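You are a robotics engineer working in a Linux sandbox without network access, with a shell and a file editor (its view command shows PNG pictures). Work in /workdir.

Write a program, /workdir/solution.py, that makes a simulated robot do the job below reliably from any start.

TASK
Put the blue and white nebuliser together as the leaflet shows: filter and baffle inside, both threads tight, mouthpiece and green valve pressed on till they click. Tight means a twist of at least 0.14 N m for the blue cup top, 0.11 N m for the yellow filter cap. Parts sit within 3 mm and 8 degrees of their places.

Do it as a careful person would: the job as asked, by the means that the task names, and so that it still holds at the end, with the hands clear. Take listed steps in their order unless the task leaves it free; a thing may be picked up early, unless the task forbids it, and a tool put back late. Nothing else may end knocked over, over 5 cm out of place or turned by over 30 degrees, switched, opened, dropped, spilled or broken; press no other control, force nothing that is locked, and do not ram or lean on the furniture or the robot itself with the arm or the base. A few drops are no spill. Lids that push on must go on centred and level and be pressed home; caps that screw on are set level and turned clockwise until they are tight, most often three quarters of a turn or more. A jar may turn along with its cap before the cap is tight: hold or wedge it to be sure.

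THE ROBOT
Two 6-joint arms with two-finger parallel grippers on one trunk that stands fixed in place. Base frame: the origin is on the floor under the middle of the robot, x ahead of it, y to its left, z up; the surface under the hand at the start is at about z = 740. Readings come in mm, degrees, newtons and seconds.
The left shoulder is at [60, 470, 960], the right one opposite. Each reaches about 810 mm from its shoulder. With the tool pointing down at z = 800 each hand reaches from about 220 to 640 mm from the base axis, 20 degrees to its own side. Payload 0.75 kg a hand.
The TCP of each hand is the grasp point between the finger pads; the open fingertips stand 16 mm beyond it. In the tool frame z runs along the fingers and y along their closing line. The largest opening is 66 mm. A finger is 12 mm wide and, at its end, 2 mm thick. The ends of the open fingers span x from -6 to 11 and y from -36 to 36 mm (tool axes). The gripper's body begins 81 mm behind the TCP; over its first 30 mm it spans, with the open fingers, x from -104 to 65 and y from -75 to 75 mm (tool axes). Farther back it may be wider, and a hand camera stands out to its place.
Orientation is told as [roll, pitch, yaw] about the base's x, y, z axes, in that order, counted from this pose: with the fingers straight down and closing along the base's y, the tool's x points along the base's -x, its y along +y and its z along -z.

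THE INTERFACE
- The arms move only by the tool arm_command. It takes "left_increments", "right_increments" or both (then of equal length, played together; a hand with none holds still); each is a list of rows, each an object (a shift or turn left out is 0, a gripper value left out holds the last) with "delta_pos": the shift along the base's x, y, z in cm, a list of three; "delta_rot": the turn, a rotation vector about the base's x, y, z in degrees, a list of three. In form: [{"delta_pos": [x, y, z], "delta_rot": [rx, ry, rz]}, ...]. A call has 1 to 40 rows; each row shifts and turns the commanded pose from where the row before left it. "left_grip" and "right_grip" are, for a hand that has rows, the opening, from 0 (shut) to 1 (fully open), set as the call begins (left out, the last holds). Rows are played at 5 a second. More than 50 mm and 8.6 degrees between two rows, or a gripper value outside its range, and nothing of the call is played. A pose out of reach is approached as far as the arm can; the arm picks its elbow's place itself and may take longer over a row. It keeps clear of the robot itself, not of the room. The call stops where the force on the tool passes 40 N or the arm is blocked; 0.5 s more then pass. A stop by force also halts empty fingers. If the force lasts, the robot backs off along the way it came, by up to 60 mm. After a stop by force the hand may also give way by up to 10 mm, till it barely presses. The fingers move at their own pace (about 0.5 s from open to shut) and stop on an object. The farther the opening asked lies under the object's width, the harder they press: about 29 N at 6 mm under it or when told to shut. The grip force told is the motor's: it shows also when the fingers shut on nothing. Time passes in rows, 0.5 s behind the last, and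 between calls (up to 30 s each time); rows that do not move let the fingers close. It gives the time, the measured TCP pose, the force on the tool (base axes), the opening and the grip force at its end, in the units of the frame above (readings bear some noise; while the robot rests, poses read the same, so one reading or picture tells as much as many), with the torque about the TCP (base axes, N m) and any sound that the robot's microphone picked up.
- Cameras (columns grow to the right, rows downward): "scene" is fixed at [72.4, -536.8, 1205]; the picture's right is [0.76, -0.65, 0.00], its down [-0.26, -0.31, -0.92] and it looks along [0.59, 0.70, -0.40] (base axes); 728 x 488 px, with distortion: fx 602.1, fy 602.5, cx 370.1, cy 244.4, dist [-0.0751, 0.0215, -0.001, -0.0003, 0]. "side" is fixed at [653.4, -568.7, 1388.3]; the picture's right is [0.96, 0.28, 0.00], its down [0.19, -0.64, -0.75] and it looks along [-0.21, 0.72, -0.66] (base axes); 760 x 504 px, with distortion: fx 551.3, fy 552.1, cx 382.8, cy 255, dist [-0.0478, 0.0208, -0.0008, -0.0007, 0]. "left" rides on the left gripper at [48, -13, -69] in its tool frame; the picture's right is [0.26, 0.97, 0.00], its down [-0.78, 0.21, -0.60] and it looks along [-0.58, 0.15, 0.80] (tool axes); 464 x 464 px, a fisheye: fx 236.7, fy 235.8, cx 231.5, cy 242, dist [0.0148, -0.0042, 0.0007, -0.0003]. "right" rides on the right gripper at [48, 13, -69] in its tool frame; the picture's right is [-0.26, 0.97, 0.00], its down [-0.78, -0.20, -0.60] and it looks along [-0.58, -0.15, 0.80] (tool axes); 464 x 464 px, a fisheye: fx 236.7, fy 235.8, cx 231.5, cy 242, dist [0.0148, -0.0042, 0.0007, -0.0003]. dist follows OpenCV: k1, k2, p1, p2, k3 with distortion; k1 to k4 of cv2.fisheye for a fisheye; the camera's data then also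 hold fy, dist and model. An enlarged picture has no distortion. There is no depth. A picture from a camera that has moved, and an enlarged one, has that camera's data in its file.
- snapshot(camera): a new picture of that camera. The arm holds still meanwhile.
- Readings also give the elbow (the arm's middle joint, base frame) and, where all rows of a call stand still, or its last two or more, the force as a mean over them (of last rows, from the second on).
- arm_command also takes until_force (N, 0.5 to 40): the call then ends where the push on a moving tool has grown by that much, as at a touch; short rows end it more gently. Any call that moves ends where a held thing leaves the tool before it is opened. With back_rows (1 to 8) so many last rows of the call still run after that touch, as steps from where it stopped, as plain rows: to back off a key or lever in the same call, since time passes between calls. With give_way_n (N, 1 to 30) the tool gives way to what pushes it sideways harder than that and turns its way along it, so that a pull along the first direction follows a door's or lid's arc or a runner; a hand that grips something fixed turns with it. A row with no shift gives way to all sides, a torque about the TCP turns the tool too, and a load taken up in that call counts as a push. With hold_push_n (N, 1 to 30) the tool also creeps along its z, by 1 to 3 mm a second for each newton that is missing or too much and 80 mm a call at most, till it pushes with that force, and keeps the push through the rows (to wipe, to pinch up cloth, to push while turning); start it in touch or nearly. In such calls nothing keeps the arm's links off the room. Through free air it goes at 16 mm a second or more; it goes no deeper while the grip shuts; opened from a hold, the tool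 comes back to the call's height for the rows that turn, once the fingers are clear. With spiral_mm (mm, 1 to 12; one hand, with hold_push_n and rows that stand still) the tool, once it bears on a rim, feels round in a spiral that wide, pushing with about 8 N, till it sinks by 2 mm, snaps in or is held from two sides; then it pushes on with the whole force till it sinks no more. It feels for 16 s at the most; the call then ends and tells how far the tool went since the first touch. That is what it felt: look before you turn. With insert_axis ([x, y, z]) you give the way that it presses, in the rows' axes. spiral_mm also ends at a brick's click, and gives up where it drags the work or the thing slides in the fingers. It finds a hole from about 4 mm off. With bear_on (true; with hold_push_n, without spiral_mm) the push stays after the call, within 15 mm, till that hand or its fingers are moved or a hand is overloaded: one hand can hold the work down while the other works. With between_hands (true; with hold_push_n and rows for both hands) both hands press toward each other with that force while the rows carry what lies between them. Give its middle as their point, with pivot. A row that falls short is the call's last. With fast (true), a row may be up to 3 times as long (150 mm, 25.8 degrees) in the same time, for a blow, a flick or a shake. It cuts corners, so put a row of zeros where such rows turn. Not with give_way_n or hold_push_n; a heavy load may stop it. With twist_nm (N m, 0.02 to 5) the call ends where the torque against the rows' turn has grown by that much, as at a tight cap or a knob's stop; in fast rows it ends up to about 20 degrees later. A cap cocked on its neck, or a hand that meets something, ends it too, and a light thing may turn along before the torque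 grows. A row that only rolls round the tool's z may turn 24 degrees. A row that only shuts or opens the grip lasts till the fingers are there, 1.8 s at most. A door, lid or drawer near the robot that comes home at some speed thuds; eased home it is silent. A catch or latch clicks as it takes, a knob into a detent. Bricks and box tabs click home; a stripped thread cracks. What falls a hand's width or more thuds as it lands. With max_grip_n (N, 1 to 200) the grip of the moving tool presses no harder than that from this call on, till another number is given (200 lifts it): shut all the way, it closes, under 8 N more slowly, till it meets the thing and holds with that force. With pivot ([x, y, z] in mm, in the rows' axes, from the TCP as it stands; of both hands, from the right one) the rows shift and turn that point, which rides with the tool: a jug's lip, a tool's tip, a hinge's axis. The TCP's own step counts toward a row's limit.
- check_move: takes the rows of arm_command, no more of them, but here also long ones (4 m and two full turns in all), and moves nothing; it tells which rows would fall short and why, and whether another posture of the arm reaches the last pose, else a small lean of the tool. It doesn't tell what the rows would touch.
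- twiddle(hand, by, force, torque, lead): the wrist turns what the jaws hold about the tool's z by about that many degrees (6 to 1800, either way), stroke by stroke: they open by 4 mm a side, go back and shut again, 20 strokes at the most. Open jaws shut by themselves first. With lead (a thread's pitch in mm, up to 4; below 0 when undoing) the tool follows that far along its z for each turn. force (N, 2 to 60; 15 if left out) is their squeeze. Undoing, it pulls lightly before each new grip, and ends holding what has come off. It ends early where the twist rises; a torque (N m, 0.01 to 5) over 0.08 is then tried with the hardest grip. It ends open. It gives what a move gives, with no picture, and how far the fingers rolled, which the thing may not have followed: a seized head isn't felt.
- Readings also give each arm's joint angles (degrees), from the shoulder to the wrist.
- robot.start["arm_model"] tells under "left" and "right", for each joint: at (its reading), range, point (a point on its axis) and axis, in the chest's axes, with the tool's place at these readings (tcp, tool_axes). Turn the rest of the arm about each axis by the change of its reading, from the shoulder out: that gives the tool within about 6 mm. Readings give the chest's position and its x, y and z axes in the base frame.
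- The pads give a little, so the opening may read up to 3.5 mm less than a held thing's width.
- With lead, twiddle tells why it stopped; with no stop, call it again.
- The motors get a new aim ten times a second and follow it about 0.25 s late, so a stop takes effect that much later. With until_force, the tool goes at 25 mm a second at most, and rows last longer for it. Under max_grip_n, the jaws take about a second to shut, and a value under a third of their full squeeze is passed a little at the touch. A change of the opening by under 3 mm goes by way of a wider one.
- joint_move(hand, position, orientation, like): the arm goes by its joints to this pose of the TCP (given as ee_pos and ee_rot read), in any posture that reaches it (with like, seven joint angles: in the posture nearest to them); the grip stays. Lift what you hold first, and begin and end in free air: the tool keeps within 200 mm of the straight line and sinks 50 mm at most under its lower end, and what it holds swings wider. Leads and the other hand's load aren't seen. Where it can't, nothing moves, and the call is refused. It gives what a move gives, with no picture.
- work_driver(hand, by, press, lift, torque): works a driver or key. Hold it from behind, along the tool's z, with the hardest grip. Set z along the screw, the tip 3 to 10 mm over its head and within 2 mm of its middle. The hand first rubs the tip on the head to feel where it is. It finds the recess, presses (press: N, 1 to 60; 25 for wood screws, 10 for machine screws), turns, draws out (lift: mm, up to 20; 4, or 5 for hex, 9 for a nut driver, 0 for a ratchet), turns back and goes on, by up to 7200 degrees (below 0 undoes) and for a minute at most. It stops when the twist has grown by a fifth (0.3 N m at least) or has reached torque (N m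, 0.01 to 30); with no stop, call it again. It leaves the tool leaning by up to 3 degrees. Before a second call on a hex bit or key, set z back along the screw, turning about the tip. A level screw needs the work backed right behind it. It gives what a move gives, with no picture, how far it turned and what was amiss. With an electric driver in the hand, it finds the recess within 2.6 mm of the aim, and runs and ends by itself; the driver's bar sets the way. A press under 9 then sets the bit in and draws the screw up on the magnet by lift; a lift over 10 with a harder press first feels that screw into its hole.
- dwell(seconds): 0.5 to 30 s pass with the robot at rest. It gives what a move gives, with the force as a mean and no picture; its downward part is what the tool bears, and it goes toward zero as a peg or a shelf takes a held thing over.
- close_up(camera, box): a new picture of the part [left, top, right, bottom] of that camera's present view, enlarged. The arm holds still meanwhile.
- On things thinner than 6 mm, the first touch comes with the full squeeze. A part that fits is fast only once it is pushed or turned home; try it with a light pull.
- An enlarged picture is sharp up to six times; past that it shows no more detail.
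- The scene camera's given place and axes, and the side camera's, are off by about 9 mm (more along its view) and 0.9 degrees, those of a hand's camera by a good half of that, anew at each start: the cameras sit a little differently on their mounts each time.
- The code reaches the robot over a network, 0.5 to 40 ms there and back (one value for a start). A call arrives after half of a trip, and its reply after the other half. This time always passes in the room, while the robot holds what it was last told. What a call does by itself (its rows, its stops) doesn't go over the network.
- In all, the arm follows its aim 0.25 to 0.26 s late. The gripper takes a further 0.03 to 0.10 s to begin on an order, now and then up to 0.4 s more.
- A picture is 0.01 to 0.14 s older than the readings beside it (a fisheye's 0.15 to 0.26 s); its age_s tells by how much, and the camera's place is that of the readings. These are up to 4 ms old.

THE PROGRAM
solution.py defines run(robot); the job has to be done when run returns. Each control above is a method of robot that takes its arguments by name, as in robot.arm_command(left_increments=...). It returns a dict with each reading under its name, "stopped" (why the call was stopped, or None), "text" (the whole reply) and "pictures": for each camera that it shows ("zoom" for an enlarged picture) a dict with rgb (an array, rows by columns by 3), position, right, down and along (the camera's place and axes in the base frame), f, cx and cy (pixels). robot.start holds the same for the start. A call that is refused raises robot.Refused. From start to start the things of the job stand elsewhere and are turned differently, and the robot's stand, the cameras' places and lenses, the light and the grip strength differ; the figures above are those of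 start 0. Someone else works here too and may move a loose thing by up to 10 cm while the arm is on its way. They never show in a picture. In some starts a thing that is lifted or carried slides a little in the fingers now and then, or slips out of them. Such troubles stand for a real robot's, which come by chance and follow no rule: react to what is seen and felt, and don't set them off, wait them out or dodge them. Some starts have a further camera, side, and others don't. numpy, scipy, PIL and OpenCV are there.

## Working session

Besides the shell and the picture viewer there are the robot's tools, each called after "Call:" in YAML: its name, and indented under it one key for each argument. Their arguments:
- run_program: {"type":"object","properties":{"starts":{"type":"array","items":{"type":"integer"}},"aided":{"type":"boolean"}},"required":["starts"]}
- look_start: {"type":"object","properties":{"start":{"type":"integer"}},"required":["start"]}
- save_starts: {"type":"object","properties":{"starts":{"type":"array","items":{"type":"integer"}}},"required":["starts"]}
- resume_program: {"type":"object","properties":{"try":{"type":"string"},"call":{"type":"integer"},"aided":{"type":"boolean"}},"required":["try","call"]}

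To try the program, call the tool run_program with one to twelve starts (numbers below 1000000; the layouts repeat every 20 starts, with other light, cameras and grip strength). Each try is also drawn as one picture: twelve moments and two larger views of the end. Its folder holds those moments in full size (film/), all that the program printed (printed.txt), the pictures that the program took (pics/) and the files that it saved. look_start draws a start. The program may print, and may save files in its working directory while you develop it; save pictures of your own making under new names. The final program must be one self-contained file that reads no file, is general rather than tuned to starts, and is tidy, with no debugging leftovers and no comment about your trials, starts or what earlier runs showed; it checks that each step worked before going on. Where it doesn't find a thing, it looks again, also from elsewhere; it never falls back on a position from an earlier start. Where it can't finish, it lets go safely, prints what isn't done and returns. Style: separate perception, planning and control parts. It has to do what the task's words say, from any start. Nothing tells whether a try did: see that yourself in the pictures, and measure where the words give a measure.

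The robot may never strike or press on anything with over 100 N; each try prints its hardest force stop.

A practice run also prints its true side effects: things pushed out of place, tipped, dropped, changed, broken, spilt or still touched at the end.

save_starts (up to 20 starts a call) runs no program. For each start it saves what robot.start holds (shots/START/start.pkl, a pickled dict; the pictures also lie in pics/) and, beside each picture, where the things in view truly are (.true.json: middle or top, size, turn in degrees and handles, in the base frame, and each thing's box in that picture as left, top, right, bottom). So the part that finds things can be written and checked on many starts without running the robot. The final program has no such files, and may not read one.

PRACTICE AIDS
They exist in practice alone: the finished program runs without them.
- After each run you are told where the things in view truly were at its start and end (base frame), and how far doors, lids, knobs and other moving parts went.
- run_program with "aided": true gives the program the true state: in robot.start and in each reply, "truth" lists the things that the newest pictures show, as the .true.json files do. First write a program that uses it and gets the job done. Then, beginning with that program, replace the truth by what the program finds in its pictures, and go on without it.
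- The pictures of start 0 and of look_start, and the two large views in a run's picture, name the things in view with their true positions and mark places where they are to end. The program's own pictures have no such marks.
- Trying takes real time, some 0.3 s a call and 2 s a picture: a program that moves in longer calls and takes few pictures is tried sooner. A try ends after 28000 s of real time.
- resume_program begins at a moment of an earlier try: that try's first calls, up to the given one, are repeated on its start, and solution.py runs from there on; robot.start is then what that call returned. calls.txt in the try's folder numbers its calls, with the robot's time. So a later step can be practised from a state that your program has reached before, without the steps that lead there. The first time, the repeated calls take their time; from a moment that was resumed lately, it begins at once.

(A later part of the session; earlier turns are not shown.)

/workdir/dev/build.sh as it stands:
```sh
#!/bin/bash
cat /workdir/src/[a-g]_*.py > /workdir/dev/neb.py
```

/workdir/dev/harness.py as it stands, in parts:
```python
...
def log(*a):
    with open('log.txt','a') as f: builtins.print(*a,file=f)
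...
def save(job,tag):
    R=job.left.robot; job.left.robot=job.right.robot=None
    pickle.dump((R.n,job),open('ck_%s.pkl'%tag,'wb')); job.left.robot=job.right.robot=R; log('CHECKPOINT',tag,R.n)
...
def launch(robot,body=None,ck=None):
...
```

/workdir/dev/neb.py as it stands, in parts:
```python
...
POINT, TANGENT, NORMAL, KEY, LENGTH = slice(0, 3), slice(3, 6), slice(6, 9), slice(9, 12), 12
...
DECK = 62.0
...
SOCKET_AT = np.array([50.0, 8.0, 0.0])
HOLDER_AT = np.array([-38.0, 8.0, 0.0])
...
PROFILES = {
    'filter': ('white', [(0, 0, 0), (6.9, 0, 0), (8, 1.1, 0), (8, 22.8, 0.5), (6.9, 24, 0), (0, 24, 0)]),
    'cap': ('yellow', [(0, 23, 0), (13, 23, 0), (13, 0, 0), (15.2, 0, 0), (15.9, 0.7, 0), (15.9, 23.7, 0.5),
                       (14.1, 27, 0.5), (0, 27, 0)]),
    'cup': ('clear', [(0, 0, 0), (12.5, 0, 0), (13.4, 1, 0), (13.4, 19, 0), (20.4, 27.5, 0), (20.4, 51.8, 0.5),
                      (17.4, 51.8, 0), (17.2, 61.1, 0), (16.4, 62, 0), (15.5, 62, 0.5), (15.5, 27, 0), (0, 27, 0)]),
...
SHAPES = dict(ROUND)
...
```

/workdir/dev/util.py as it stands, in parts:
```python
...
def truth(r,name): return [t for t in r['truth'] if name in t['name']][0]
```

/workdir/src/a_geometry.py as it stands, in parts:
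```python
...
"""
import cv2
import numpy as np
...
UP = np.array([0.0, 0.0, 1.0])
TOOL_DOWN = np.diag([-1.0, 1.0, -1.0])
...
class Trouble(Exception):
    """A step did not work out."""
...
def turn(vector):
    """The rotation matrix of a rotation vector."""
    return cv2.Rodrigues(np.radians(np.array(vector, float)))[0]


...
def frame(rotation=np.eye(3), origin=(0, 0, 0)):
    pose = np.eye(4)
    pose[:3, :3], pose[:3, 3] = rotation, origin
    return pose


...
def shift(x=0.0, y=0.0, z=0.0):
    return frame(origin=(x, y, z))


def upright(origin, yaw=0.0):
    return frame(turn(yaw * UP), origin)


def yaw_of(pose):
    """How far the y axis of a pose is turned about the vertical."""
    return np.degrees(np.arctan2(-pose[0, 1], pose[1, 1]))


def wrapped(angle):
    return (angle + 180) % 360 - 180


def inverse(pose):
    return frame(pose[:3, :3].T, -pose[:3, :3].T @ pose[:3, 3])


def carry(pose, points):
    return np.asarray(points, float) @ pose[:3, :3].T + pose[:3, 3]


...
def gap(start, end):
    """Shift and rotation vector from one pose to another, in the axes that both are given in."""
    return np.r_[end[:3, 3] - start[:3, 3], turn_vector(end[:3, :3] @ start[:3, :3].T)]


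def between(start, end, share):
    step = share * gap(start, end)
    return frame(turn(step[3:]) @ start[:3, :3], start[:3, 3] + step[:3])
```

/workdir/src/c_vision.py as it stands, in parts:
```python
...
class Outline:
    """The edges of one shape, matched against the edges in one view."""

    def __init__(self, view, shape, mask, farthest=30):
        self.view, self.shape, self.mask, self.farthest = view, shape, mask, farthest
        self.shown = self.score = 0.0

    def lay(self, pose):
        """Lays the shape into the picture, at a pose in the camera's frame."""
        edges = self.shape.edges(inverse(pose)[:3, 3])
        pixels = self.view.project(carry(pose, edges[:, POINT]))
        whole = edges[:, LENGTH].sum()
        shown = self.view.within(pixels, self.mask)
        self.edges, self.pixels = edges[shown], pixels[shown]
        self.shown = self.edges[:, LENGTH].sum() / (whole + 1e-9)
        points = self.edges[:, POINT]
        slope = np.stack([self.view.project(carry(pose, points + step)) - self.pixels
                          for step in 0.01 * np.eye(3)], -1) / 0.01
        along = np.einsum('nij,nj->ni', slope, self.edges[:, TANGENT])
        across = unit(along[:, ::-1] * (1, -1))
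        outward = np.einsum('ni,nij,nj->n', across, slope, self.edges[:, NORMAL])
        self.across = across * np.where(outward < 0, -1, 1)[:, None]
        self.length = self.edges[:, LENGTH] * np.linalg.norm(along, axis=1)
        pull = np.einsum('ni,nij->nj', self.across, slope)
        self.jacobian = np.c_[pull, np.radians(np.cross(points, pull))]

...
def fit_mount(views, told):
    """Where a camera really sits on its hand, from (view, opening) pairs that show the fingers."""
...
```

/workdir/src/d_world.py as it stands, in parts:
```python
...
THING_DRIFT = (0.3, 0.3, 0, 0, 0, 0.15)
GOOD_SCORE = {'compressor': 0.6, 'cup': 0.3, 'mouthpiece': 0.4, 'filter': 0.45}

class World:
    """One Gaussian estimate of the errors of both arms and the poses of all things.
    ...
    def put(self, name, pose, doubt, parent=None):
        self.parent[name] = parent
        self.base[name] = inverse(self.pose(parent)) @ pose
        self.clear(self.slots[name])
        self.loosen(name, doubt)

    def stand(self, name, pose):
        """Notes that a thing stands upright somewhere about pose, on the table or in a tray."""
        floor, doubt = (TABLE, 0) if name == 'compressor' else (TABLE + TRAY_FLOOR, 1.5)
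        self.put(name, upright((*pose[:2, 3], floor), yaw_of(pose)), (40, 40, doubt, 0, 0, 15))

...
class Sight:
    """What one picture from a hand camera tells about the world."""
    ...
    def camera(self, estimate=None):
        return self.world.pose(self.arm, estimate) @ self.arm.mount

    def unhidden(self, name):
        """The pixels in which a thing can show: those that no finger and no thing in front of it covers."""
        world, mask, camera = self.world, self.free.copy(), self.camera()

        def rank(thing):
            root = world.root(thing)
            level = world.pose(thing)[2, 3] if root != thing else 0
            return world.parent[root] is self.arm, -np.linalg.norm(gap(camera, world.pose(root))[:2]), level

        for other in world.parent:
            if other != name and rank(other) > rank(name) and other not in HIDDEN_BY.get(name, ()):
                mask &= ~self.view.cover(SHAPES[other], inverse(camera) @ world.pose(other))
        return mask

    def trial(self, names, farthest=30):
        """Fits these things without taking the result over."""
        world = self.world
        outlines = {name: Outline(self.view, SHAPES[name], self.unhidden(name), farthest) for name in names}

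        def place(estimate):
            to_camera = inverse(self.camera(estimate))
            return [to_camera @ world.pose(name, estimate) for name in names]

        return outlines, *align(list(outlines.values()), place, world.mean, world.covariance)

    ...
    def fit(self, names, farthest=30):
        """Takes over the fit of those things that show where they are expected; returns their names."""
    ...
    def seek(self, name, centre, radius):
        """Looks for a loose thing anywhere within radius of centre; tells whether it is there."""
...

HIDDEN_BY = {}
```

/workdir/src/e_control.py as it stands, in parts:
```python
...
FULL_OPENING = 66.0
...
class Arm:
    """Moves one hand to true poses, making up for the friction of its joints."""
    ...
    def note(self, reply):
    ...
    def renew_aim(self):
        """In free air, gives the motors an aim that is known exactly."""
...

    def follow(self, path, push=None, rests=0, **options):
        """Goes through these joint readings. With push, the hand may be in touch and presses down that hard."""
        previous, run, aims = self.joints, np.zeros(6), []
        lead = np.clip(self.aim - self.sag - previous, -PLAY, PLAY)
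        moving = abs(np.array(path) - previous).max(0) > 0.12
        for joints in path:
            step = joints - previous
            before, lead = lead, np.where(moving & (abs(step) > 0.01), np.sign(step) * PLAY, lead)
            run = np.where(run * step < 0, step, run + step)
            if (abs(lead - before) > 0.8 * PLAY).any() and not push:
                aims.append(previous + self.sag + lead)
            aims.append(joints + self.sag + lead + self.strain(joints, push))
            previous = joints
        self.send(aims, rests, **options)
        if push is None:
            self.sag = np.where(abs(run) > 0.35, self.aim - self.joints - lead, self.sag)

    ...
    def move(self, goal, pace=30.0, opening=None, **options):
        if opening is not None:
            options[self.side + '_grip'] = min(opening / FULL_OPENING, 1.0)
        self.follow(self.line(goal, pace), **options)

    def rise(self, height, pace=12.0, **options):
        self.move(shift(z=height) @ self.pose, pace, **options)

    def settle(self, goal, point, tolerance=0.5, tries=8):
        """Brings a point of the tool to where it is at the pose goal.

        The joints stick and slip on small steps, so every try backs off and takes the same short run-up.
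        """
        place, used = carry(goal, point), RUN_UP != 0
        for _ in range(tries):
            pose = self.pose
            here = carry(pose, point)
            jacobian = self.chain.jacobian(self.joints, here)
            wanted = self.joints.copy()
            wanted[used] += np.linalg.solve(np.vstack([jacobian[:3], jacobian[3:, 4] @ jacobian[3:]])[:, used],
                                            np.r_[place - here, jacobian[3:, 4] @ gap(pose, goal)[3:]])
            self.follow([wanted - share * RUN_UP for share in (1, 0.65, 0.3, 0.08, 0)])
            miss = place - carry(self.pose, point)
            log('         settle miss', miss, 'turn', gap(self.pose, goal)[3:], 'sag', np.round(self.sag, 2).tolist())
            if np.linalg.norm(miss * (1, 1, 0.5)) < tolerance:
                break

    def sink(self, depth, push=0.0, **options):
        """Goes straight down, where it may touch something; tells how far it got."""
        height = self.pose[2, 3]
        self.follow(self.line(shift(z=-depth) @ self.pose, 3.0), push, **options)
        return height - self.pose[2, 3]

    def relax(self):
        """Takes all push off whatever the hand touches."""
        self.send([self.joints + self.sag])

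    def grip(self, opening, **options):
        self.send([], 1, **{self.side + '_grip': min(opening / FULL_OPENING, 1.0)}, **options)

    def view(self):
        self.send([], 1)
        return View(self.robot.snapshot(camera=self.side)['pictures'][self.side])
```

```bash
cd /workdir
python3 - <<'EOF'
import re
p='/workdir/src/e_control.py'; s=open(p).read()
s=s.replace('''    def follow(self, path, push=None, rests=0, **options):''','''    def follow(self, path, push=None, rests=0, learning=1.0, **options):''')
s=s.replace('''            self.sag = np.where(abs(run) > 0.35, self.aim - self.joints - lead, self.sag)''','''            self.sag += learning * (abs(run) > 0.35) * (self.aim - self.joints - lead - self.sag)''')
s=s.replace('''for share in (1, 0.65, 0.3, 0.08, 0)])''','''for share in (1, 0.65, 0.3, 0.08, 0)], learning=0.6)''')
s=s.replace('''            log('         settle miss', miss, 'turn', gap(self.pose, goal)[3:], 'sag', np.round(self.sag, 2).tolist())''','''            log('         settle miss', miss, 'turn', gap(self.pose, goal)[3:])''')
open(p,'w').write(s)

p='/workdir/src/c_vision.py'; s=open(p).read()
s=s.replace('''    def __init__(self, view, shape, mask, farthest=30):
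        self.view, self.shape, self.mask, self.farthest = view, shape, mask, farthest''','''    def __init__(self, view, shape, mask, farthest=30, above=-np.inf):
        self.view, self.shape, self.mask, self.farthest, self.above = view, shape, mask, farthest, above''')
s=s.replace('''        edges = self.shape.edges(inverse(pose)[:3, 3])
        pixels''','''        edges = self.shape.edges(inverse(pose)[:3, 3])
        edges = edges[edges[:, POINT][:, 2] > self.above]
        pixels''')
open(p,'w').write(s)

p='/workdir/src/d_world.py'; s=open(p).read()
s=s.replace(''' and other not in HIDDEN_BY.get(name, ())''','').replace('''

HIDDEN_BY = {}
''','')
s=s.replace('''        outlines = {name: Outline(self.view, SHAPES[name], self.unhidden(name), farthest) for name in names}
''','''        outlines = {name: Outline(self.view, SHAPES[name], self.unhidden(name), farthest,
                                  SUNK.get(name, -1) if isinstance(world.parent[name], str) else -np.inf)
                    for name in names}
''')
s=s.replace('''GOOD_SCORE =''','''SUNK = {'filter': 15, 'cup': 24, 'baffle': 38}   # what lies lower than this is hidden once the part is mounted
GOOD_SCORE =''')
open(p,'w').write(s)
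EOF
cat > src/f_plan.py <<'EOF'
# ======================================================================================================
# Planning
# ======================================================================================================

TIP = 15.5            # how far the fingertips stand beyond the TCP
HAND_LENGTH = 200.0   # from the wrist to the TCP
EASY_REACH = 578.0    # from the shoulder to the wrist
SOCKET_STATION = np.array([332.0, -42.0])   # where both hands reach the compressor with their fingers straight down


class Part(NamedTuple):
    side: str         # the hand that fits it
    width: float      # between the fingers
    grip: float       # height of the fingertips over its foot
    onto: str         # what it is fitted to
    axis: np.ndarray  # where on that thing
    entry: float      # height of its foot there when it begins to go on
    seat: float       # and when it is home


PARTS = {
    'filter': Part('right', 16, 14, 'compressor', SOCKET_AT, 73, 62),
    'cap': Part('right', 32, 8, 'compressor', SOCKET_AT, 86, 62.3),
    'cup': Part('left', 41, 35, 'compressor', HOLDER_AT, 62, 43),
    'baffle': Part('left', 10, 39, 'cup', np.zeros(3), 62, 27),
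    'top': Part('left', 45, 4, 'cup', np.zeros(3), 77, 52),
    'mouthpiece': Part('left', 26, 14, 'top', np.zeros(3), 40, 28),
    'valve': Part('left', 22, 4, 'mouthpiece', np.zeros(3), 43, 34),
}


def tallness(name):
    return max(z for _, z, _ in PROFILES[name][1])


def tool_at(place, yaw=0.0, lean=0.0, point=(0, 0, 0)):
    """The tool with its point at place: fingers down, turned by yaw, and leaning away along its heading."""
    return frame(turn(yaw * UP) @ turn((0, -lean, 0)) @ TOOL_DOWN, place) @ frame(origin=-np.array(point, float))


def heading(arm, place):
    way = place - arm.chain.points[1]
    return np.degrees(np.arctan2(way[1], way[0]))


def reaching(arm, place, point, yaw=None, spare=0.0):
    """The most upright pose in which the arm easily brings a point of its tool to place."""
    for lean in range(0, 70, 2):
        pose = tool_at(place, heading(arm, place) if yaw is None else yaw, lean, point)
        if np.linalg.norm(carry(pose, (0, 0, -HAND_LENGTH)) + spare * UP - arm.chain.points[1]) < EASY_REACH:
            return pose
    raise Trouble(f'the {arm.side} hand cannot reach {np.round(place)}')


def parked(arm):
    return tool_at((270, 290 * arm.sign, 960))


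EOF
sed -i 's/^import cv2$/from typing import NamedTuple\n\nimport cv2/' src/a_geometry.py
cat > src/g_job.py <<'EOF'
# ======================================================================================================
# The job
# ======================================================================================================

HELD = (1.2, 0.4, 0.8, 1.2, 1.2, 1.0)
MOUNTED = (0.6, 0.6, 1.5, 1.5, 1.5, 3.0)


class Job:
    def __init__(self, robot):
        self.world = World(('left', 'right'))
        self.left, self.right = (Arm(robot, side, self.world) for side in ('left', 'right'))

    def look(self, arm, *wanted, radius=120):
        """Takes a picture and updates the world; seeks the wanted things if they are not where they were."""
        world = self.world
        sight = Sight(world, arm, arm.view())
        seen = sight.fit(list(world.parent))
        for name in wanted:
            if name not in seen:
                known = name in world.parent
                centre = world.pose(name)[:3, 3] if known else carry(sight.camera(), (0, 0, 270))
                if sight.seek(name, centre, radius if known else 260):
                    seen.append(name)
        return seen

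    def calibrate(self, arm):
        arm.renew_aim()
        arm.move(parked(arm), opening=30)
        views = [(arm.view(), arm.opening)]
        arm.grip(FULL_OPENING)
        views.append((arm.view(), arm.opening))
        arm.mount, score = fit_mount(views, arm.mount)

    def fetch_compressor(self):
        arm, world = self.right, self.world
        arm.move(tool_at((390, -70, 920)))
        self.look(arm, 'compressor')
        point = (4, 0, TIP)
        for height in (70, 30):
            socket = carry(world.pose('compressor'), SOCKET_AT + (DECK + 4.5) * UP)
            grasp = reaching(arm, socket, point, spare=60)
            arm.move(shift(z=height) @ grasp, opening=50)
            self.look(arm, 'compressor')
        socket = carry(world.pose('compressor'), SOCKET_AT + (DECK + 4.5) * UP)
        arm.move(reaching(arm, socket, point, spare=60), 8)
        arm.grip(0)
        hold, start = inverse(arm.pose) @ world.pose('compressor'), arm.pose
        for place in ((400, socket[1]), SOCKET_STATION - (18, -8)):
            arm.move(shift(*(place - socket[:2])) @ start, 12, push=0)
        arm.relax()
        arm.grip(45)
        world.stand('compressor', arm.pose @ hold)
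        arm.rise(40)
        arm.move(tool_at((320, -50, 890)), opening=66)
        self.look(arm, 'compressor')

    def pick(self, name):
        world, part = self.world, PARTS[name]
        arm = getattr(self, part.side)
        point = (1.5, 0, TIP)

        def grasp():
            pose = world.pose(name)
            yaw = wrapped(yaw_of(pose) + 90) if name == 'mouthpiece' else None
            return reaching(arm, carry(pose, part.grip * UP), point, yaw, 110 - part.grip)

        for clearance in (45, 8):
            arm.move(shift(z=tallness(name) + clearance - part.grip) @ grasp(), opening=min(part.width + 22, 66))
            self.look(arm, name)
        arm.move(shift(z=7) @ grasp(), 6)
        arm.settle(grasp(), point, 0.8)
        hold = inverse(arm.pose) @ world.pose(name)
        arm.grip(0)
        hold[1, 3] = 0
        world.put(name, arm.pose @ hold, HELD, arm)
        arm.rise(25, 5)
        self.look(arm)

    def seat(self, name, height):
        """The pose of a part at this height over what it goes onto."""
        part = PARTS[name]
        pose = self.world.pose(part.onto) @ frame(origin=part.axis + height * UP)
        return pose

    def hover(self, name):
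        world, part = self.world, PARTS[name]
        arm = getattr(self, part.side)

        def goal(height):
            hold = inverse(arm.pose) @ world.pose(name)
            place = self.seat(name, height)[:3, 3]
            if name == 'mouthpiece':
                yaw = yaw_of(world.pose('compressor'))
            else:
                yaw = -20 * arm.sign + yaw_of(world.pose(name)) - yaw_of(arm.pose)
            return upright(place, yaw) @ inverse(hold), hold[:3, 3]

        high = goal(part.entry + 25)[0]
        arm.move(shift(z=min(high[2, 3], 880) - arm.pose[2, 3]) @ between(arm.pose, high, 0.1))
        arm.move(shift(z=high[2, 3] - between(arm.pose, high, 0.4)[2, 3]) @ between(arm.pose, high, 0.4))
        arm.move(high)
        self.look(arm, 'compressor')
        arm.move(goal(part.entry + 8)[0], 6)
        self.look(arm, 'compressor')
        arm.settle(*goal(part.entry + 2.5))
        self.where(arm, name)

    def height(self, name):
        return (inverse(self.seat(name, 0)) @ self.world.pose(name))[2, 3]

    def release(self, name):
        world, part = self.world, PARTS[name]
        arm = getattr(self, part.side)
        arm.relax()
        pose = world.pose(name)
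        arm.grip(min(part.width + 16, FULL_OPENING))
        seat = self.seat(name, self.height(name))
        world.put(name, seat @ upright((0, 0, 0), yaw_of(pose) - yaw_of(seat)), MOUNTED, part.onto)
        arm.rise(tallness(name) - part.grip + 10, 6)
        self.look(arm)

    def where(self, arm, name, tag=''):
        rel = inverse(self.seat(name, 0)) @ self.world.pose(name)
        t = arm.robot.truth.get(name)
        log('      ', tag, name, rel[:3, 3], 'tilt', np.degrees(rel[:2, 2]), t and (t['centre'], t['foot_top_z'], t['yaw'], t.get('tilt')))


def run(robot):
    Job(robot).run()
EOF
sh dev/build.sh
cat > solution.py <<'EOF'
import sys; sys.path.insert(0,'/workdir/dev')
from harness import *
def body(j):
    for arm in (j.left,j.right): j.calibrate(arm)
    j.fetch_compressor(); W=j.world
    j.right.move(parked(j.right))
    arm=j.left
    arm.move(tool_at((320,40,900))); j.look(arm,'compressor')
    arm.move(tool_at((320,20,860),-30)); j.look(arm,'compressor')
    arm.move(tool_at((470,190,900))); j.look(arm,'top','baffle','valve','mouthpiece','cup'); save(j,'surveyed')
    for name in ('cup','baffle','top'):
        arm.move(tool_at((470,190,910))); j.pick(name); j.hover(name); save(j,name+'_hover')
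        arm.sink(j.height(name)-PARTS[name].seat-(8 if name=='top' else 3)); j.where(arm,name)
        for f in (0,2,4):
            arm.sink(3,f); j.where(arm,name)
        save(j,name+'_on')
        if name!='top': j.release(name)
    j.look(arm)
def run(robot): launch(robot,body)
EOF
```

```text
(no output)
```

Call:
run_program:
  starts: [3]
  aided: true

```text
start 3: the program ran to its end; ended at 210 s after 152 calls; force stops 0; side effects: neb top is still touched; picture: runs/017_start3/film.png
truly, at the start (base frame, mm): nebuliser compressor middle [525.0, -7.0, 776.0], turned -87.0 degrees; white air filter middle [505.0, -205.0, 756.0], turned -90.0 degrees; medicine cup middle [591.0, 153.0, 775.0], turned -91.0 degrees; orange baffle middle [509.0, 155.0, 769.0], turned -91.0 degrees; yellow filter cap middle [585.0, -205.0, 757.0], turned -90.0 degrees; blue cup top middle [511.0, 248.0, 764.0], turned -91.0 degrees; white mouthpiece middle [588.0, 246.0, 765.0], turned -91.0 degrees; green valve cap middle [552.0, 202.0, 752.0], turned -91.0 degrees; air filter tray middle [545.0, -205.0, 746.0], turned -90.0 degrees; nebuliser parts tray middle [552.0, 202.0, 748.0], turned -91.0 degrees
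truly, at the end (base frame, mm): nebuliser compressor middle [336.0, 13.0, 776.0], turned -99.0 degrees; white air filter middle [505.0, -205.0, 756.0], turned -90.0 degrees; medicine cup middle [351.0, 49.0, 817.0], turned -77.0 degrees; orange baffle middle [350.0, 48.0, 839.0], turned -74.0 degrees; yellow filter cap middle [585.0, -205.0, 757.0], turned -90.0 degrees; blue cup top middle [350.0, 48.0, 862.0], turned -85.0 degrees; white mouthpiece middle [587.0, 246.0, 765.0], turned -91.0 degrees; green valve cap middle [551.0, 202.0, 752.0], turned -92.0 degrees; nebuliser parts tray middle [551.0, 202.0, 748.0], turned -92.0 degrees; air filter tray middle [545.0, -205.0, 746.0], turned -90.0 degrees
```

```bash
cd /workdir; grep -v '^  #' runs/017_start3/log.txt | cut -c1-170
```

```text
LOOK #17 right ('compressor',) 1.4s err [ 0.1  0.   0.  -1.8  1.2 -0.1 -0.   0.1  0.2  0.   0.  -0.   0.  -0.  -0. ]
     +compressor sh 0.50 sc 0.91 [525.8 -16.6 740. ] yaw -88.7  TRUE [525.  -7. 740.] yaw -87.0 tilt 0
LOOK #20 right ('compressor',) 0.1s err [ 0.2  0.   0.1 -2.   1.4 -1.8  0.   0.   0.3 -0.1 -0.1  0.1  0.   0.  -0. ]
     +compressor sh 0.84 sc 0.93 [522.4 -13.4 740. ] yaw -87.0  TRUE [525.  -7. 740.] yaw -87.0 tilt 0
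LOOK #23 right ('compressor',) 0.1s err [ 0.2  0.   0.1 -2.   1.4 -1.9  0.   0.   0.5  0.  -0.1 -0.1  0.   0.   0. ]
     +compressor sh 0.66 sc 0.93 [522.  -13.1 740. ] yaw -86.8  TRUE [525.  -7. 740.] yaw -87.0 tilt 0
LOOK #33 right ('compressor',) 0.1s err [ 0.3 -0.   0.2 -2.   1.3 -1.9 -0.   0.   0.1  0.  -0.   0.1  0.  -0.  -0. ]
     +compressor sh 0.77 sc 0.92 [332.9   8.5 740. ] yaw -99.7  TRUE [336.  13. 740.] yaw -99.0 tilt 0
LOOK #37 left ('compressor',) 0.1s err [-0.3 -0.  -0.2  2.3  3.1  1.3  1.  -1.5  1.  -0.  -0.  -0.  -0.   0.  -0. ]
     +compressor sh 0.94 sc 0.85 [321.6  16.1 740. ] yaw -98.4  TRUE [336.  13. 740.] yaw -99.0 tilt 0
LOOK #40 left ('compressor',) 0.1s err [ 0.   0.  -0.1  1.9  2.   1.8  0.4 -0.1  0.8  0.3 -0.4  0.3  0.  -0.3  0. ]
     +compressor sh 0.81 sc 0.84 [323.7  13.3 740. ] yaw -98.4  TRUE [336.  13. 740.] yaw -99.0 tilt 0
LOOK #43 left ('top', 'baffle', 'valve', 'mouthpiece', 'cup') 4.2s err [ 0.   0.  -0.1  1.8  1.9  1.8  0.3 -0.1  0.8  0.  -0.  -0.  -0.  -0.   0. ]
     -compressor sh 0.13 sc 0.48 [323.9  13.2 740. ] yaw -98.4  TRUE [336.  13. 740.] yaw -99.0 tilt 0
     +top        sh 1.00 sc 0.81 [496.2 243.  744.9] yaw 0.0  TRUE [511. 248. 744.] yaw -91.0 tilt 0
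     +baffle     sh 1.00 sc 0.81 [496.1 150.6 744.1] yaw 0.0  TRUE [509. 155. 744.] yaw -91.0 tilt 0
     +valve      sh 1.00 sc 0.87 [537.1 197.6 743.7] yaw 0.0  TRUE [552. 202. 744.] yaw -91.0 tilt 0
     +mouthpiece sh 1.00 sc 0.57 [594.7 243.3 743.9] yaw -88.0  TRUE [605.  245.7 744. ] yaw -91.0 tilt 0
     +cup        sh 0.92 sc 0.63 [577.4 149.9 743.3] yaw 0.0  TRUE [591. 153. 744.] yaw -91.0 tilt 0
CHECKPOINT surveyed 43
LOOK #47 left ('cup',) 0.3s err [ 0.1  0.4 -0.4  1.8  1.7  1.8  0.2  0.5  2.4  0.2 -0.1  0.6 -0.  -0.1  0. ]
     +top        sh 0.19 sc 0.85 [498.3 242.5 744.8] yaw 0.0  TRUE [511. 248. 744.] yaw -91.0 tilt 0
     +baffle     sh 1.00 sc 0.89 [497.7 149.8 745. ] yaw -0.0  TRUE [509. 155. 744.] yaw -91.0 tilt 0
     +valve      sh 1.00 sc 0.75 [539.9 197.3 743.3] yaw 0.0  TRUE [552. 202. 744.] yaw -91.0 tilt 0
     +mouthpiece sh 1.00 sc 0.57 [594.4 241.9 744.9] yaw -89.0  TRUE [605.  245.7 744. ] yaw -91.0 tilt 0
     +cup        sh 1.00 sc 0.74 [579.7 149.1 744.1] yaw -0.0  TRUE [591. 153. 744.] yaw -91.0 tilt 0
LOOK #50 left ('cup',) 0.3s err [ 0.1  0.5 -0.4  1.7  1.5  1.8  0.1  0.7  3.   0.4 -0.3  0.1 -0.  -0.1  0. ]
     +baffle     sh 1.00 sc 0.85 [499.  149.5 745. ] yaw -0.0  TRUE [509. 155. 744.] yaw -91.0 tilt 0
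     +valve      sh 1.00 sc 0.77 [541.2 196.9 743.8] yaw -0.0  TRUE [552. 202. 744.] yaw -91.0 tilt 0
     +mouthpiece sh 1.00 sc 0.60 [596.1 242.1 743.8] yaw -89.1  TRUE [605.  245.7 744. ] yaw -91.0 tilt 0
     +cup        sh 1.00 sc 0.77 [580.8 148.9 744.6] yaw 0.0  TRUE [591. 153. 744.] yaw -91.0 tilt 0
         settle miss [ 1.4 -1.6  3.5] turn [-0.  0.  0.]
         settle miss [-0.6 -0.4 -1.3] turn [ 0.   0.1 -0. ]
         settle miss [0.  0.  0.2] turn [ 0.   0.2 -0.1]
LOOK #58 left () 0.3s err [ 0.1  0.5 -0.4  1.7  1.3  1.8  0.1  0.8  3.2  0.2 -0.1  0.1 -0.  -0.1 -0. ]
     +baffle     sh 0.89 sc 0.83 [499.5 149.3 745.2] yaw 0.0  TRUE [508. 155. 744.] yaw -91.0 tilt 0
     +valve      sh 1.00 sc 0.75 [541.6 196.7 744.2] yaw -0.0  TRUE [551. 202. 744.] yaw -91.0 tilt 0
     +mouthpiece sh 0.98 sc 0.55 [596.7 242.1 743.5] yaw -89.4  TRUE [605.  245.7 744. ] yaw -91.0 tilt 0
     +cup        sh 0.73 sc 0.72 [578.9 148.6 766.7] yaw -0.2 in left [ 8.9 -0.6 49. ] tilt [-15.    0.9] TRUE [589. 153. 766.] yaw -91.0 tilt 1
LOOK #63 left ('compressor',) 0.3s err [-0.1  0.6 -0.4  1.2  1.2  1.  -0.2 -0.8  3.7 -0.  -0.1 -0.1 -0.1 -0.2  0.1]
     +compressor sh 0.84 sc 0.86 [329.7  11.4 740. ] yaw -99.4  TRUE [336.  13. 740.] yaw -99.0 tilt 0
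     +top        sh 1.00 sc 0.79 [503.5 245.5 743.5] yaw 0.0  TRUE [511. 248. 744.] yaw -91.0 tilt 0
     +baffle     sh 0.32 sc 0.78 [501.8 152.3 744.8] yaw 0.0  TRUE [508. 155. 744.] yaw -91.0 tilt 0
     +valve      sh 0.57 sc 0.79 [544.7 199.2 743.8] yaw -0.0  TRUE [551. 202. 744.] yaw -91.0 tilt 0
     -mouthpiece sh 0.35 sc 0.37 [600.1 243.9 743.8] yaw -89.7  TRUE [605.  245.7 744. ] yaw -91.0 tilt 0
     +cup        sh 0.73 sc 0.66 [341.4  47.  829. ] yaw 10.8 in left [ 8.7 -0.7 49.1] tilt [-14.9   1. ] TRUE [347.  49. 828.] yaw -79.0 tilt 1
LOOK #66 left ('compressor',) 0.4s err [-0.1  0.6 -0.4  1.2  1.   0.9 -0.2 -0.8  3.9  0.1 -0.2 -0.1  0.  -0.1  0.1]
     +compressor sh 0.76 sc 0.84 [330.   11.4 740. ] yaw -99.4  TRUE [336.  13. 740.] yaw -99.0 tilt 0
     +top        sh 1.00 sc 0.82 [503.7 245.8 742.8] yaw 0.0  TRUE [511. 248. 744.] yaw -91.0 tilt 0
     -valve      sh 0.14 sc 0.94 [544.9 199.2 743.7] yaw -0.0  TRUE [551. 202. 744.] yaw -91.0 tilt 0
     +cup        sh 0.73 sc 0.71 [343.2  46.8 808.6] yaw 11.5 in left [ 8.7 -0.7 49.1] tilt [-14.9   1. ] TRUE [349.  49. 807.] yaw -78.0 tilt 1
         settle miss [-1.7 -0.6 -0.8] turn [ 0.1  0.2 -0.4]
         settle miss [-0.7 -1.1  0.4] turn [-0.4  0.1 -0.1]
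         settle miss [-1.3  0.5 -0.8] turn [-0.   0.3  0. ]
         settle miss [-0.3 -0.9  0.2] turn [-0.4  0.2  0.2]
         settle miss [ 0.2 -0.1 -0.5] turn [-0.2  0.2  0.4]
        cup [-0.1 -0.2 65. ] tilt [ 0.3 -0.2] ([350.0, 50.0, 836.0], [804.0, 867.0], -78.0, 1)
CHECKPOINT cup_hover 71
        cup [ 0.2 -0.1 46.6] tilt [ 0.4 -0.4] ([350.0, 49.0, 817.0], [786.0, 849.0], -79.0, 1)
        cup [ 0.2  0.7 46.3] tilt [ 0.4 -0.6] ([350.0, 49.0, 817.0], [786.0, 848.0], -79.0, 0)
        cup [ 0.6  1.3 46. ] tilt [ 0.4 -0.9] ([351.0, 49.0, 817.0], [786.0, 848.0], -79.0, 1)
        cup [ 1.1  1.6 45.7] tilt [ 0.2 -1.2] ([350.0, 48.0, 817.0], [785.0, 848.0], -79.0, 1)
CHECKPOINT cup_on 75
LOOK #80 left () 0.4s err [-0.1  0.6 -0.4  1.2  1.   0.9 -0.1 -0.9  4.  -0.2 -0.1  0.1 -0.1 -0.1  0. ]
     +compressor sh 0.72 sc 0.86 [330.1  11.4 740. ] yaw -99.4  TRUE [336.  13. 740.] yaw -99.0 tilt 0
     +top        sh 1.00 sc 0.84 [504.  246.  742.7] yaw 0.0  TRUE [511. 248. 744.] yaw -91.0 tilt 0
     +baffle     sh 0.34 sc 0.86 [501.9 152.4 744.5] yaw 0.0  TRUE [508. 155. 744.] yaw -91.0 tilt 0
     +valve      sh 0.59 sc 0.82 [545.  199.2 743.5] yaw -0.0  TRUE [551. 202. 744.] yaw -91.0 tilt 0
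     -mouthpiece sh 0.36 sc 0.34 [600.5 243.9 743.7] yaw -89.8  TRUE [605.  245.7 744. ] yaw -91.0 tilt 0
     +cup        sh 1.00 sc 0.70 [344.3  47.4 786.5] yaw 9.6 in compressor [-37.8   8.   46.5] tilt [0.6 0.5] TRUE [350.  49. 786.] yaw -77.0 tilt 0
LOOK #84 left ('baffle',) 0.4s err [-0.1  0.8 -0.5  1.   0.9  1.  -0.3 -0.5  5.2  0.1  0.3  0.3 -0.1 -0.1 -0. ]
     +compressor sh 0.18 sc 0.82 [330.2  10.8 740. ] yaw -99.4  TRUE [336.  13. 740.] yaw -99.0 tilt 0
     +top        sh 1.00 sc 0.82 [505.2 245.8 742.7] yaw 0.0  TRUE [511. 248. 744.] yaw -91.0 tilt 0
     +baffle     sh 1.00 sc 0.88 [502.4 152.3 744.2] yaw 0.0  TRUE [508. 155. 744.] yaw -91.0 tilt 0
     +valve      sh 1.00 sc 0.79 [545.6 199.  743.4] yaw -0.0  TRUE [551. 202. 744.] yaw -91.0 tilt 0
     +mouthpiece sh 1.00 sc 0.66 [600.1 243.4 743. ] yaw -90.1  TRUE [605.  245.7 744. ] yaw -91.0 tilt 0
LOOK #87 left ('baffle',) 0.3s err [-0.1  0.8 -0.5  1.   0.8  1.  -0.3 -0.5  5.3  0.  -0.1  0.1 -0.1 -0.1 -0. ]
     +top        sh 1.00 sc 0.77 [505.3 245.5 743. ] yaw 0.0  TRUE [511. 248. 744.] yaw -91.0 tilt 0
     +baffle     sh 1.00 sc 0.82 [502.5 152.4 744.3] yaw 0.0  TRUE [508. 155. 744.] yaw -91.0 tilt 0
     +valve      sh 1.00 sc 0.81 [545.5 199.  743.5] yaw -0.0  TRUE [551. 202. 744.] yaw -91.0 tilt 0
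     +mouthpiece sh 1.00 sc 0.67 [599.7 243.4 742.8] yaw -90.6  TRUE [605.  245.7 744. ] yaw -91.0 tilt 0
         settle miss [-0.  -0.3  1.3] turn [ 0. -0. -0.]
LOOK #93 left () 0.4s err [-0.1  0.8 -0.5  1.   0.7  1.  -0.3 -0.6  5.2 -0.  -0.1  0.3  0.  -0.1 -0. ]
     -compressor sh 0.10 sc 0.73 [330.3  10.9 740. ] yaw -99.4  TRUE [336.  13. 740.] yaw -99.0 tilt 0
     +top        sh 1.00 sc 0.78 [505.3 245.4 743.2] yaw 0.0  TRUE [511. 248. 744.] yaw -92.0 tilt 0
     +baffle     sh 0.51 sc 0.87 [501.5 153.1 768.1] yaw 0.0 in left [ 1.3  0.2 53.3] tilt [-0.4  0.1] TRUE [507. 155. 768.] yaw -91.0 tilt 1
     +valve      sh 1.00 sc 0.78 [545.6 199.1 743.5] yaw 0.0  TRUE [551. 202. 744.] yaw -92.0 tilt 0
     +mouthpiece sh 1.00 sc 0.69 [599.5 243.2 742.8] yaw -90.9  TRUE [604.  245.7 744. ] yaw -91.0 tilt 0
LOOK #98 left ('compressor',) 0.2s err [-0.1  0.8 -0.3  0.9  0.6  1.1 -0.2 -0.7  5.6 -0.1  0.   0.  -0.1 -0.1  0. ]
     +compressor sh 0.71 sc 0.93 [330.2  11.1 740. ] yaw -99.5  TRUE [336.  13. 740.] yaw -99.0 tilt 0
     +top        sh 1.00 sc 0.84 [505.2 245.7 743.1] yaw 0.0  TRUE [511. 248. 744.] yaw -92.0 tilt 0
     +baffle     sh 0.51 sc 0.82 [347.7  45.7 876.4] yaw 15.4 in left [ 1.   0.3 53.6] tilt [-0.4  0.1] TRUE [352.  49. 876.] yaw -76.0 tilt 1
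     +valve      sh 0.78 sc 0.85 [545.6 199.2 743.5] yaw 0.0  TRUE [551. 202. 744.] yaw -92.0 tilt 0
     +mouthpiece sh 0.56 sc 0.55 [599.4 243.4 742.9] yaw -90.9  TRUE [604.  245.7 744. ] yaw -91.0 tilt 0
     +cup        sh 0.88 sc 0.60 [344.4  47.  786.5] yaw 9.6 in compressor [-37.8   8.1  46.5] tilt [0.6 0.4] TRUE [350.  49. 786.] yaw -77.0 tilt 0
LOOK #101 left ('compressor',) 0.2s err [-0.1  0.8 -0.3  0.8  0.6  1.1 -0.3 -0.7  5.6  0.  -0.  -0.1 -0.1 -0.1  0. ]
     +compressor sh 0.70 sc 0.93 [330.3  11.1 740. ] yaw -99.6  TRUE [336.  13. 740.] yaw -99.0 tilt 0
     +top        sh 1.00 sc 0.84 [505.2 245.7 743.1] yaw 0.0  TRUE [511. 248. 744.] yaw -92.0 tilt 0
     +baffle     sh 0.50 sc 0.84 [344.5  46.8 854.3] yaw 15.9 in left [ 0.8  0.3 53.9] tilt [-0.5  0.1] TRUE [349.  50. 854.] yaw -75.0 tilt 1
     +valve      sh 0.45 sc 0.84 [545.7 199.2 743.5] yaw 0.0  TRUE [551. 202. 744.] yaw -92.0 tilt 0
     +mouthpiece sh 0.34 sc 0.52 [599.4 243.5 743. ] yaw -90.9  TRUE [604.  245.7 744. ] yaw -91.0 tilt 0
     +cup        sh 0.83 sc 0.59 [344.5  47.  786.5] yaw 9.5 in compressor [-37.8   8.1  46.5] tilt [0.6 0.4] TRUE [350.  49. 786.] yaw -77.0 tilt 0
         settle miss [ 2.  -0.   1.5] turn [-0.2 -0.2 -0.5]
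         settle miss [ 0.4  0.3 -0.8] turn [ 0.1 -0.  -0.7]
         settle miss [-0.3 -0.8 -0.2] turn [-0.2 -0.3 -0.9]
         settle miss [ 0.4  1.1 -0.6] turn [ 0.2  0.  -0.8]
         settle miss [-1.1  0.6 -0.5] turn [-0.1 -0.1 -0.9]
         settle miss [0.1 0.2 0.8] turn [ 0.1 -0.  -1. ]
        baffle [-0.1 -0.2 63.7] tilt [-0.1  0.7] ([349.0, 49.0, 876.0], [851.0, 901.0], -74.0, 1)
CHECKPOINT baffle_hover 107
        baffle [-0.9 -1.2 30.3] tilt [-0.2  0.7] ([349.0, 48.0, 842.0], [817.0, 867.0], -74.0, 1)
        baffle [-0.7 -0.3 27.3] tilt [-0.2  0.6] ([349.0, 49.0, 839.0], [814.0, 864.0], -74.0, 1)
        baffle [-0.4 -0.6 26.8] tilt [-0.2  0.7] ([349.0, 49.0, 839.0], [814.0, 864.0], -74.0, 1)
        baffle [-0.1 -0.9 26.5] tilt [-0.4  0.9] ([349.0, 49.0, 839.0], [814.0, 864.0], -74.0, 1)
CHECKPOINT baffle_on 111
LOOK #116 left () 0.3s err [-0.   0.8 -0.3  0.8  0.6  1.1 -0.3 -0.7  5.5  0.1  0.  -0.2 -0.  -0.1  0. ]
     +compressor sh 0.65 sc 0.91 [330.5  11.  740. ] yaw -99.6  TRUE [336.  13. 740.] yaw -99.0 tilt 0
     +top        sh 1.00 sc 0.81 [505.3 245.7 743.1] yaw 0.0  TRUE [511. 248. 744.] yaw -92.0 tilt 0
     +baffle     sh 1.00 sc 0.85 [344.9  46.6 812.4] yaw 16.7 in cup [ 0.1 -0.  25.8] tilt [ 0.6 -0.3] TRUE [350.  49. 814.] yaw -74.0 tilt 0
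     +cup        sh 0.87 sc 0.66 [344.7  46.9 786.6] yaw 9.4 in compressor [-37.8   8.   46.6] tilt [0.6 0.3] TRUE [350.  49. 786.] yaw -76.0 tilt 0
LOOK #120 left ('top',) 0.4s err [-0.1  0.7 -0.2  0.7  0.6  1.  -0.4 -0.8  5.3  0.2  0.   0.3 -0.  -0.  -0. ]
     +top        sh 1.00 sc 0.81 [505.8 245.7 743.3] yaw 0.0  TRUE [511. 248. 744.] yaw -92.0 tilt 0
     +valve      sh 1.00 sc 0.84 [546.  199.6 743.5] yaw -0.0  TRUE [551. 202. 744.] yaw -92.0 tilt 0
     +mouthpiece sh 1.00 sc 0.78 [599.2 243.3 743.4] yaw -91.1  TRUE [604.  245.7 744. ] yaw -91.0 tilt 0
LOOK #123 left ('top',) 0.3s err [-0.1  0.7 -0.3  0.7  0.6  1.1 -0.4 -0.8  4.6 -0.  -0.1  0.6 -0.  -0.1 -0. ]
     +top        sh 1.00 sc 0.84 [505.9 245.6 743.6] yaw 0.0  TRUE [511. 248. 744.] yaw -92.0 tilt 0
     +valve      sh 1.00 sc 0.82 [546.1 199.7 743.4] yaw -0.0  TRUE [551. 202. 744.] yaw -92.0 tilt 0
     +mouthpiece sh 1.00 sc 0.57 [598.8 243.1 743.6] yaw -91.3  TRUE [604.  245.7 744. ] yaw -91.0 tilt 0
         settle miss [-2.6  1.3 -2.3] turn [ 0.3  0.7 -0.3]
         settle miss [ 0.  -0.3  1. ] turn [ 0.   0.  -0.1]
LOOK #130 left () 0.5s err [-0.1  0.7 -0.3  0.7  0.6  1.1 -0.4 -0.8  4.5 -0.1 -0.   0.1  0.   0.  -0. ]
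     +top        sh 0.81 sc 0.77 [506.4 244.  769.2] yaw 0.2 in left [ 2.  -0.  18.9] tilt [-0.9  0.4] TRUE [511. 246. 770.] yaw -91.0 tilt 0
     +valve      sh 0.42 sc 0.90 [546.1 199.6 743.4] yaw -0.0  TRUE [551. 202. 744.] yaw -92.0 tilt 0
     +mouthpiece sh 0.79 sc 0.59 [598.8 243.1 743.6] yaw -91.5  TRUE [604.  245.7 744. ] yaw -91.0 tilt 0
LOOK #135 left ('compressor',) 0.3s err [-0.1  0.7 -0.3  0.7  0.6  1.1 -0.4 -0.8  4.4 -0.   0.1 -0.2  0.  -0.   0. ]
     +compressor sh 0.63 sc 0.93 [330.7  11.3 740. ] yaw -99.6  TRUE [336.  13. 740.] yaw -99.0 tilt 0
     +top        sh 0.82 sc 0.77 [348.3  44.3 890.8] yaw 6.6 in left [ 1.8  0.1 19.4] tilt [-1.2  0.4] TRUE [352.  47. 891.] yaw -85.0 tilt 1
     +cup        sh 0.64 sc 0.51 [344.9  47.1 786.7] yaw 9.4 in compressor [-37.7   8.   46.7] tilt [0.7 0.2] TRUE [350.  49. 786.] yaw -76.0 tilt 0
LOOK #138 left ('compressor',) 0.3s err [-0.1  0.7 -0.3  0.7  0.6  1.1 -0.4 -0.8  4.4 -0.   0.1 -0.1 -0.  -0.   0. ]
     +compressor sh 0.58 sc 0.92 [330.6  11.2 740. ] yaw -99.6  TRUE [336.  13. 740.] yaw -99.0 tilt 0
     +top        sh 0.82 sc 0.77 [344.8  45.7 871.6] yaw 6.6 in left [ 1.7  0.1 19.6] tilt [-1.3  0.4] TRUE [349.  49. 871.] yaw -85.0 tilt 2
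     +cup        sh 0.47 sc 0.50 [344.8  47.  786.7] yaw 9.3 in compressor [-37.7   8.   46.7] tilt [0.7 0.2] TRUE [350.  49. 786.] yaw -76.0 tilt 0
         settle miss [1.5 0.3 1.1] turn [-0.6  0.  -0.1]
         settle miss [-0.2 -0.6  0.2] turn [-0.4  0.2 -0.3]
         settle miss [ 0.3  1.6 -0.6] turn [-0.1  0.5 -0. ]
         settle miss [-0.4 -0.6 -0.5] turn [-0.3  0.4 -0.3]
         settle miss [-0.4 -0.4  0.1] turn [-0.3  0.4 -0.3]
         settle miss [ 0.7 -0.1 -0. ] turn [-0.2  0.6 -0.2]
         settle miss [-1.2  0.8  0.1] turn [-0.1  0.8 -0.2]
         settle miss [-0.3 -0.5 -0.3] turn [-0.5  0.6 -0.2]
        top [ 0.4  0.4 79.8] tilt [-0.6  0.3] ([349.0, 49.0, 887.0], [866.0, 908.0], -85.0, 2)
CHECKPOINT top_hover 146
        top [ 0.5  0.  59.6] tilt [-0.7  0.3] ([349.0, 49.0, 867.0], [846.0, 888.0], -85.0, 2)
        top [ 0.3  0.2 56. ] tilt [-0.6  0.2] ([349.0, 49.0, 864.0], [843.0, 884.0], -85.0, 2)
        top [ 0.3 -0.4 54.9] tilt [-0.9  0.3] ([350.0, 48.0, 863.0], [842.0, 883.0], -85.0, 1)
        top [ 1.1 -0.7 54.8] tilt [-0.9  0.4] ([350.0, 48.0, 862.0], [842.0, 883.0], -85.0, 1)
CHECKPOINT top_on 150
LOOK #152 left () 0.3s err [-0.1  0.6 -0.2  0.6  0.5  1.1 -0.5 -0.8  4.4  0.2  0.  -0.1  0.  -0.1  0. ]
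     +compressor sh 0.57 sc 0.92 [330.9  11.  740. ] yaw -99.6  TRUE [336.  13. 740.] yaw -99.0 tilt 0
     +top        sh 0.82 sc 0.66 [345.9  45.6 841.5] yaw 6.6 in left [ 1.7  0.2 19.6] tilt [-1.4  0.4] TRUE [350.  48. 842.] yaw -85.0 tilt 1
     +cup        sh 0.22 sc 0.35 [345.1  46.8 786.7] yaw 9.3 in compressor [-37.6   8.1  46.7] tilt [0.5 0.1] TRUE [351.  49. 785.] yaw -77.0 tilt 1
```

```bash
cd /workdir; cat > solution.py <<'EOF'
import sys; sys.path.insert(0,'/workdir/dev')
from harness import *
def body(j):
    arm=j.left; R=arm.robot
    arm.sink(0.5,1)
    for i in range(3):
        r=R.twiddle(hand='left',by=900,lead=2,torque=.2); log(R.truth.get('top'),R.truth.get('cup'),R.truth.get('compressor'))
        if 'stopped:' in r['text']: break
    arm.note(r); j.look(arm)
def run(robot): launch(robot,body,'/workdir/runs/017_start3/ck_top_on.pkl')
EOF
```

```text
(no output)
```

Call:
resume_program:
  try: "017_start3"
  call: 150
  aided: true

```text
start 3: the program ran to its end; ended at 401 s after 6 calls; force stops 0; side effects: none; picture: runs/018_start3/film.png
truly, at the start (base frame, mm): nebuliser compressor middle [525.0, -7.0, 776.0], turned -87.0 degrees; white air filter middle [505.0, -205.0, 756.0], turned -90.0 degrees; medicine cup middle [591.0, 153.0, 775.0], turned -91.0 degrees; orange baffle middle [509.0, 155.0, 769.0], turned -91.0 degrees; yellow filter cap middle [585.0, -205.0, 757.0], turned -90.0 degrees; blue cup top middle [511.0, 248.0, 764.0], turned -91.0 degrees; white mouthpiece middle [588.0, 246.0, 765.0], turned -91.0 degrees; green valve cap middle [552.0, 202.0, 752.0], turned -91.0 degrees; air filter tray middle [545.0, -205.0, 746.0], turned -90.0 degrees; nebuliser parts tray middle [552.0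, 202.0, 748.0], turned -91.0 degrees
truly, at the end (base frame, mm): nebuliser compressor middle [336.0, 13.0, 776.0], turned -99.0 degrees; white air filter middle [505.0, -205.0, 756.0], turned -90.0 degrees; medicine cup middle [351.0, 50.0, 817.0], turned -108.0 degrees; orange baffle middle [351.0, 50.0, 839.0], turned -103.0 degrees; yellow filter cap middle [585.0, -205.0, 757.0], turned -90.0 degrees; blue cup top middle [351.0, 50.0, 858.0], turned 85.0 degrees; white mouthpiece middle [587.0, 246.0, 765.0], turned -91.0 degrees; green valve cap middle [551.0, 202.0, 752.0], turned -92.0 degrees; nebuliser parts tray middle [551.0, 202.0, 748.0], turned -92.0 degrees; air filter tray middle [545.0, -205.0, 746.0], turned -90.0 degrees
```

```bash
cd /workdir; cat runs/018_start3/log.txt | cut -c1-520 | head -50
```

```text
  #151 209.7 l 1 [349.5, 44.6, 861.6] [1.1, -3.3, -21.4] F [-0.6, 1.1, 9.7] T [0.02, 0.09, 0.02] w 43.5 33.1  
  #152 265.8 l twiddle [344.7, 44.7, 865.1] [-1.8, 2.4, 159.8] F [0.2, -0.8, -0.8] T [-0.08, -0.1, -0.03] w 65.9 0.0 {'hand': 'left', 'by': 900, 'lead': 2, 'torque': 0.2} ['fingers rolled: 900.0', 'strokes: 6']
{'name': 'blue cup top', 'centre': [350.0, 49.0, 859.0], 'size': [45.0, 45.0, 40.0], 'yaw': 95.0, 'tilt': 0, 'foot_top_z': [839.0, 879.0]} {'name': 'medicine cup', 'centre': [350.0, 49.0, 817.0], 'size': [41.0, 41.0, 62.0], 'yaw': 154.0, 'tilt': 0, 'foot_top_z': [786.0, 848.0]} {'name': 'nebuliser compressor', 'centre': [336.0, 13.0, 776.0], 'size': [170.0, 115.0, 73.0], 'yaw': -99.0, 'tilt': 0, 'foot_top_z': [740.0, 813.0]}
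  #153 336.0 l twiddle [345.0, 48.3, 860.1] [-2.7, 2.6, 151.9] F [2.2, -3.6, -1.1] T [0.09, 0.05, 0.03] w 65.9 0.1 {'hand': 'left', 'by': 900, 'lead': 2, 'torque': 0.2} ['fingers rolled: 730.0', 'strokes: 5']
{'name': 'blue cup top', 'centre': [351.0, 50.0, 858.0], 'size': [45.0, 45.0, 40.0], 'yaw': 85.0, 'tilt': 0, 'foot_top_z': [838.0, 878.0]} {'name': 'medicine cup', 'centre': [351.0, 50.0, 817.0], 'size': [41.0, 41.0, 62.0], 'yaw': -108.0, 'tilt': 0, 'foot_top_z': [786.0, 848.0]} {'name': 'nebuliser compressor', 'centre': [336.0, 13.0, 776.0], 'size': [170.0, 115.0, 73.0], 'yaw': -99.0, 'tilt': 0, 'foot_top_z': [740.0, 813.0]}
  #154 400.7 l twiddle [346.5, 46.1, 867.2] [-2.8, 3.3, 153.5] F [1.6, -3.0, -0.5] T [0.02, 0.06, 0.02] w 65.9 0.1 {'hand': 'left', 'by': 900, 'lead': 2, 'torque': 0.2} ['fingers rolled: 720.0', 'strokes: 5']
{'name': 'blue cup top', 'centre': [351.0, 50.0, 858.0], 'size': [45.0, 45.0, 40.0], 'yaw': 85.0, 'tilt': 0, 'foot_top_z': [838.0, 878.0]} {'name': 'medicine cup', 'centre': [351.0, 50.0, 817.0], 'size': [41.0, 41.0, 62.0], 'yaw': -108.0, 'tilt': 0, 'foot_top_z': [786.0, 848.0]} {'name': 'nebuliser compressor', 'centre': [336.0, 13.0, 776.0], 'size': [170.0, 115.0, 73.0], 'yaw': -99.0, 'tilt': 0, 'foot_top_z': [740.0, 813.0]}
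  #155 401.4 l 1 [346.5, 46.1, 867.2] [-2.8, 3.3, 153.5] F [2.3, -2.1, 0.0] T [-0.01, 0.04, 0.02] w 65.9 0.0  
LOOK #156 left () 0.3s err [-0.   0.7 -0.2  0.7  0.6  1.1 -0.6 -0.7  5.1 -1.1  0.1 -0.3  0.  -0.1  0. ]
     +compressor sh 0.64 sc 0.90 [331.5  10.8 740. ] yaw -99.6  TRUE [336.  13. 740.] yaw -99.0 tilt 0
     -top        sh 1.00 sc 0.14 [344.5  46.3 847.6] yaw -178.4 in left [ 1.7  0.1 19.6] tilt [-1.3  0.4] TRUE [351.  50. 838.] yaw 85.0 tilt 0
     +cup        sh 0.31 sc 0.61 [345.9  46.7 786.6] yaw 9.3 in compressor [-37.8   8.2  46.6] tilt [0.7 0. ] TRUE [351.  50. 786.] yaw -108.0 tilt 0
```

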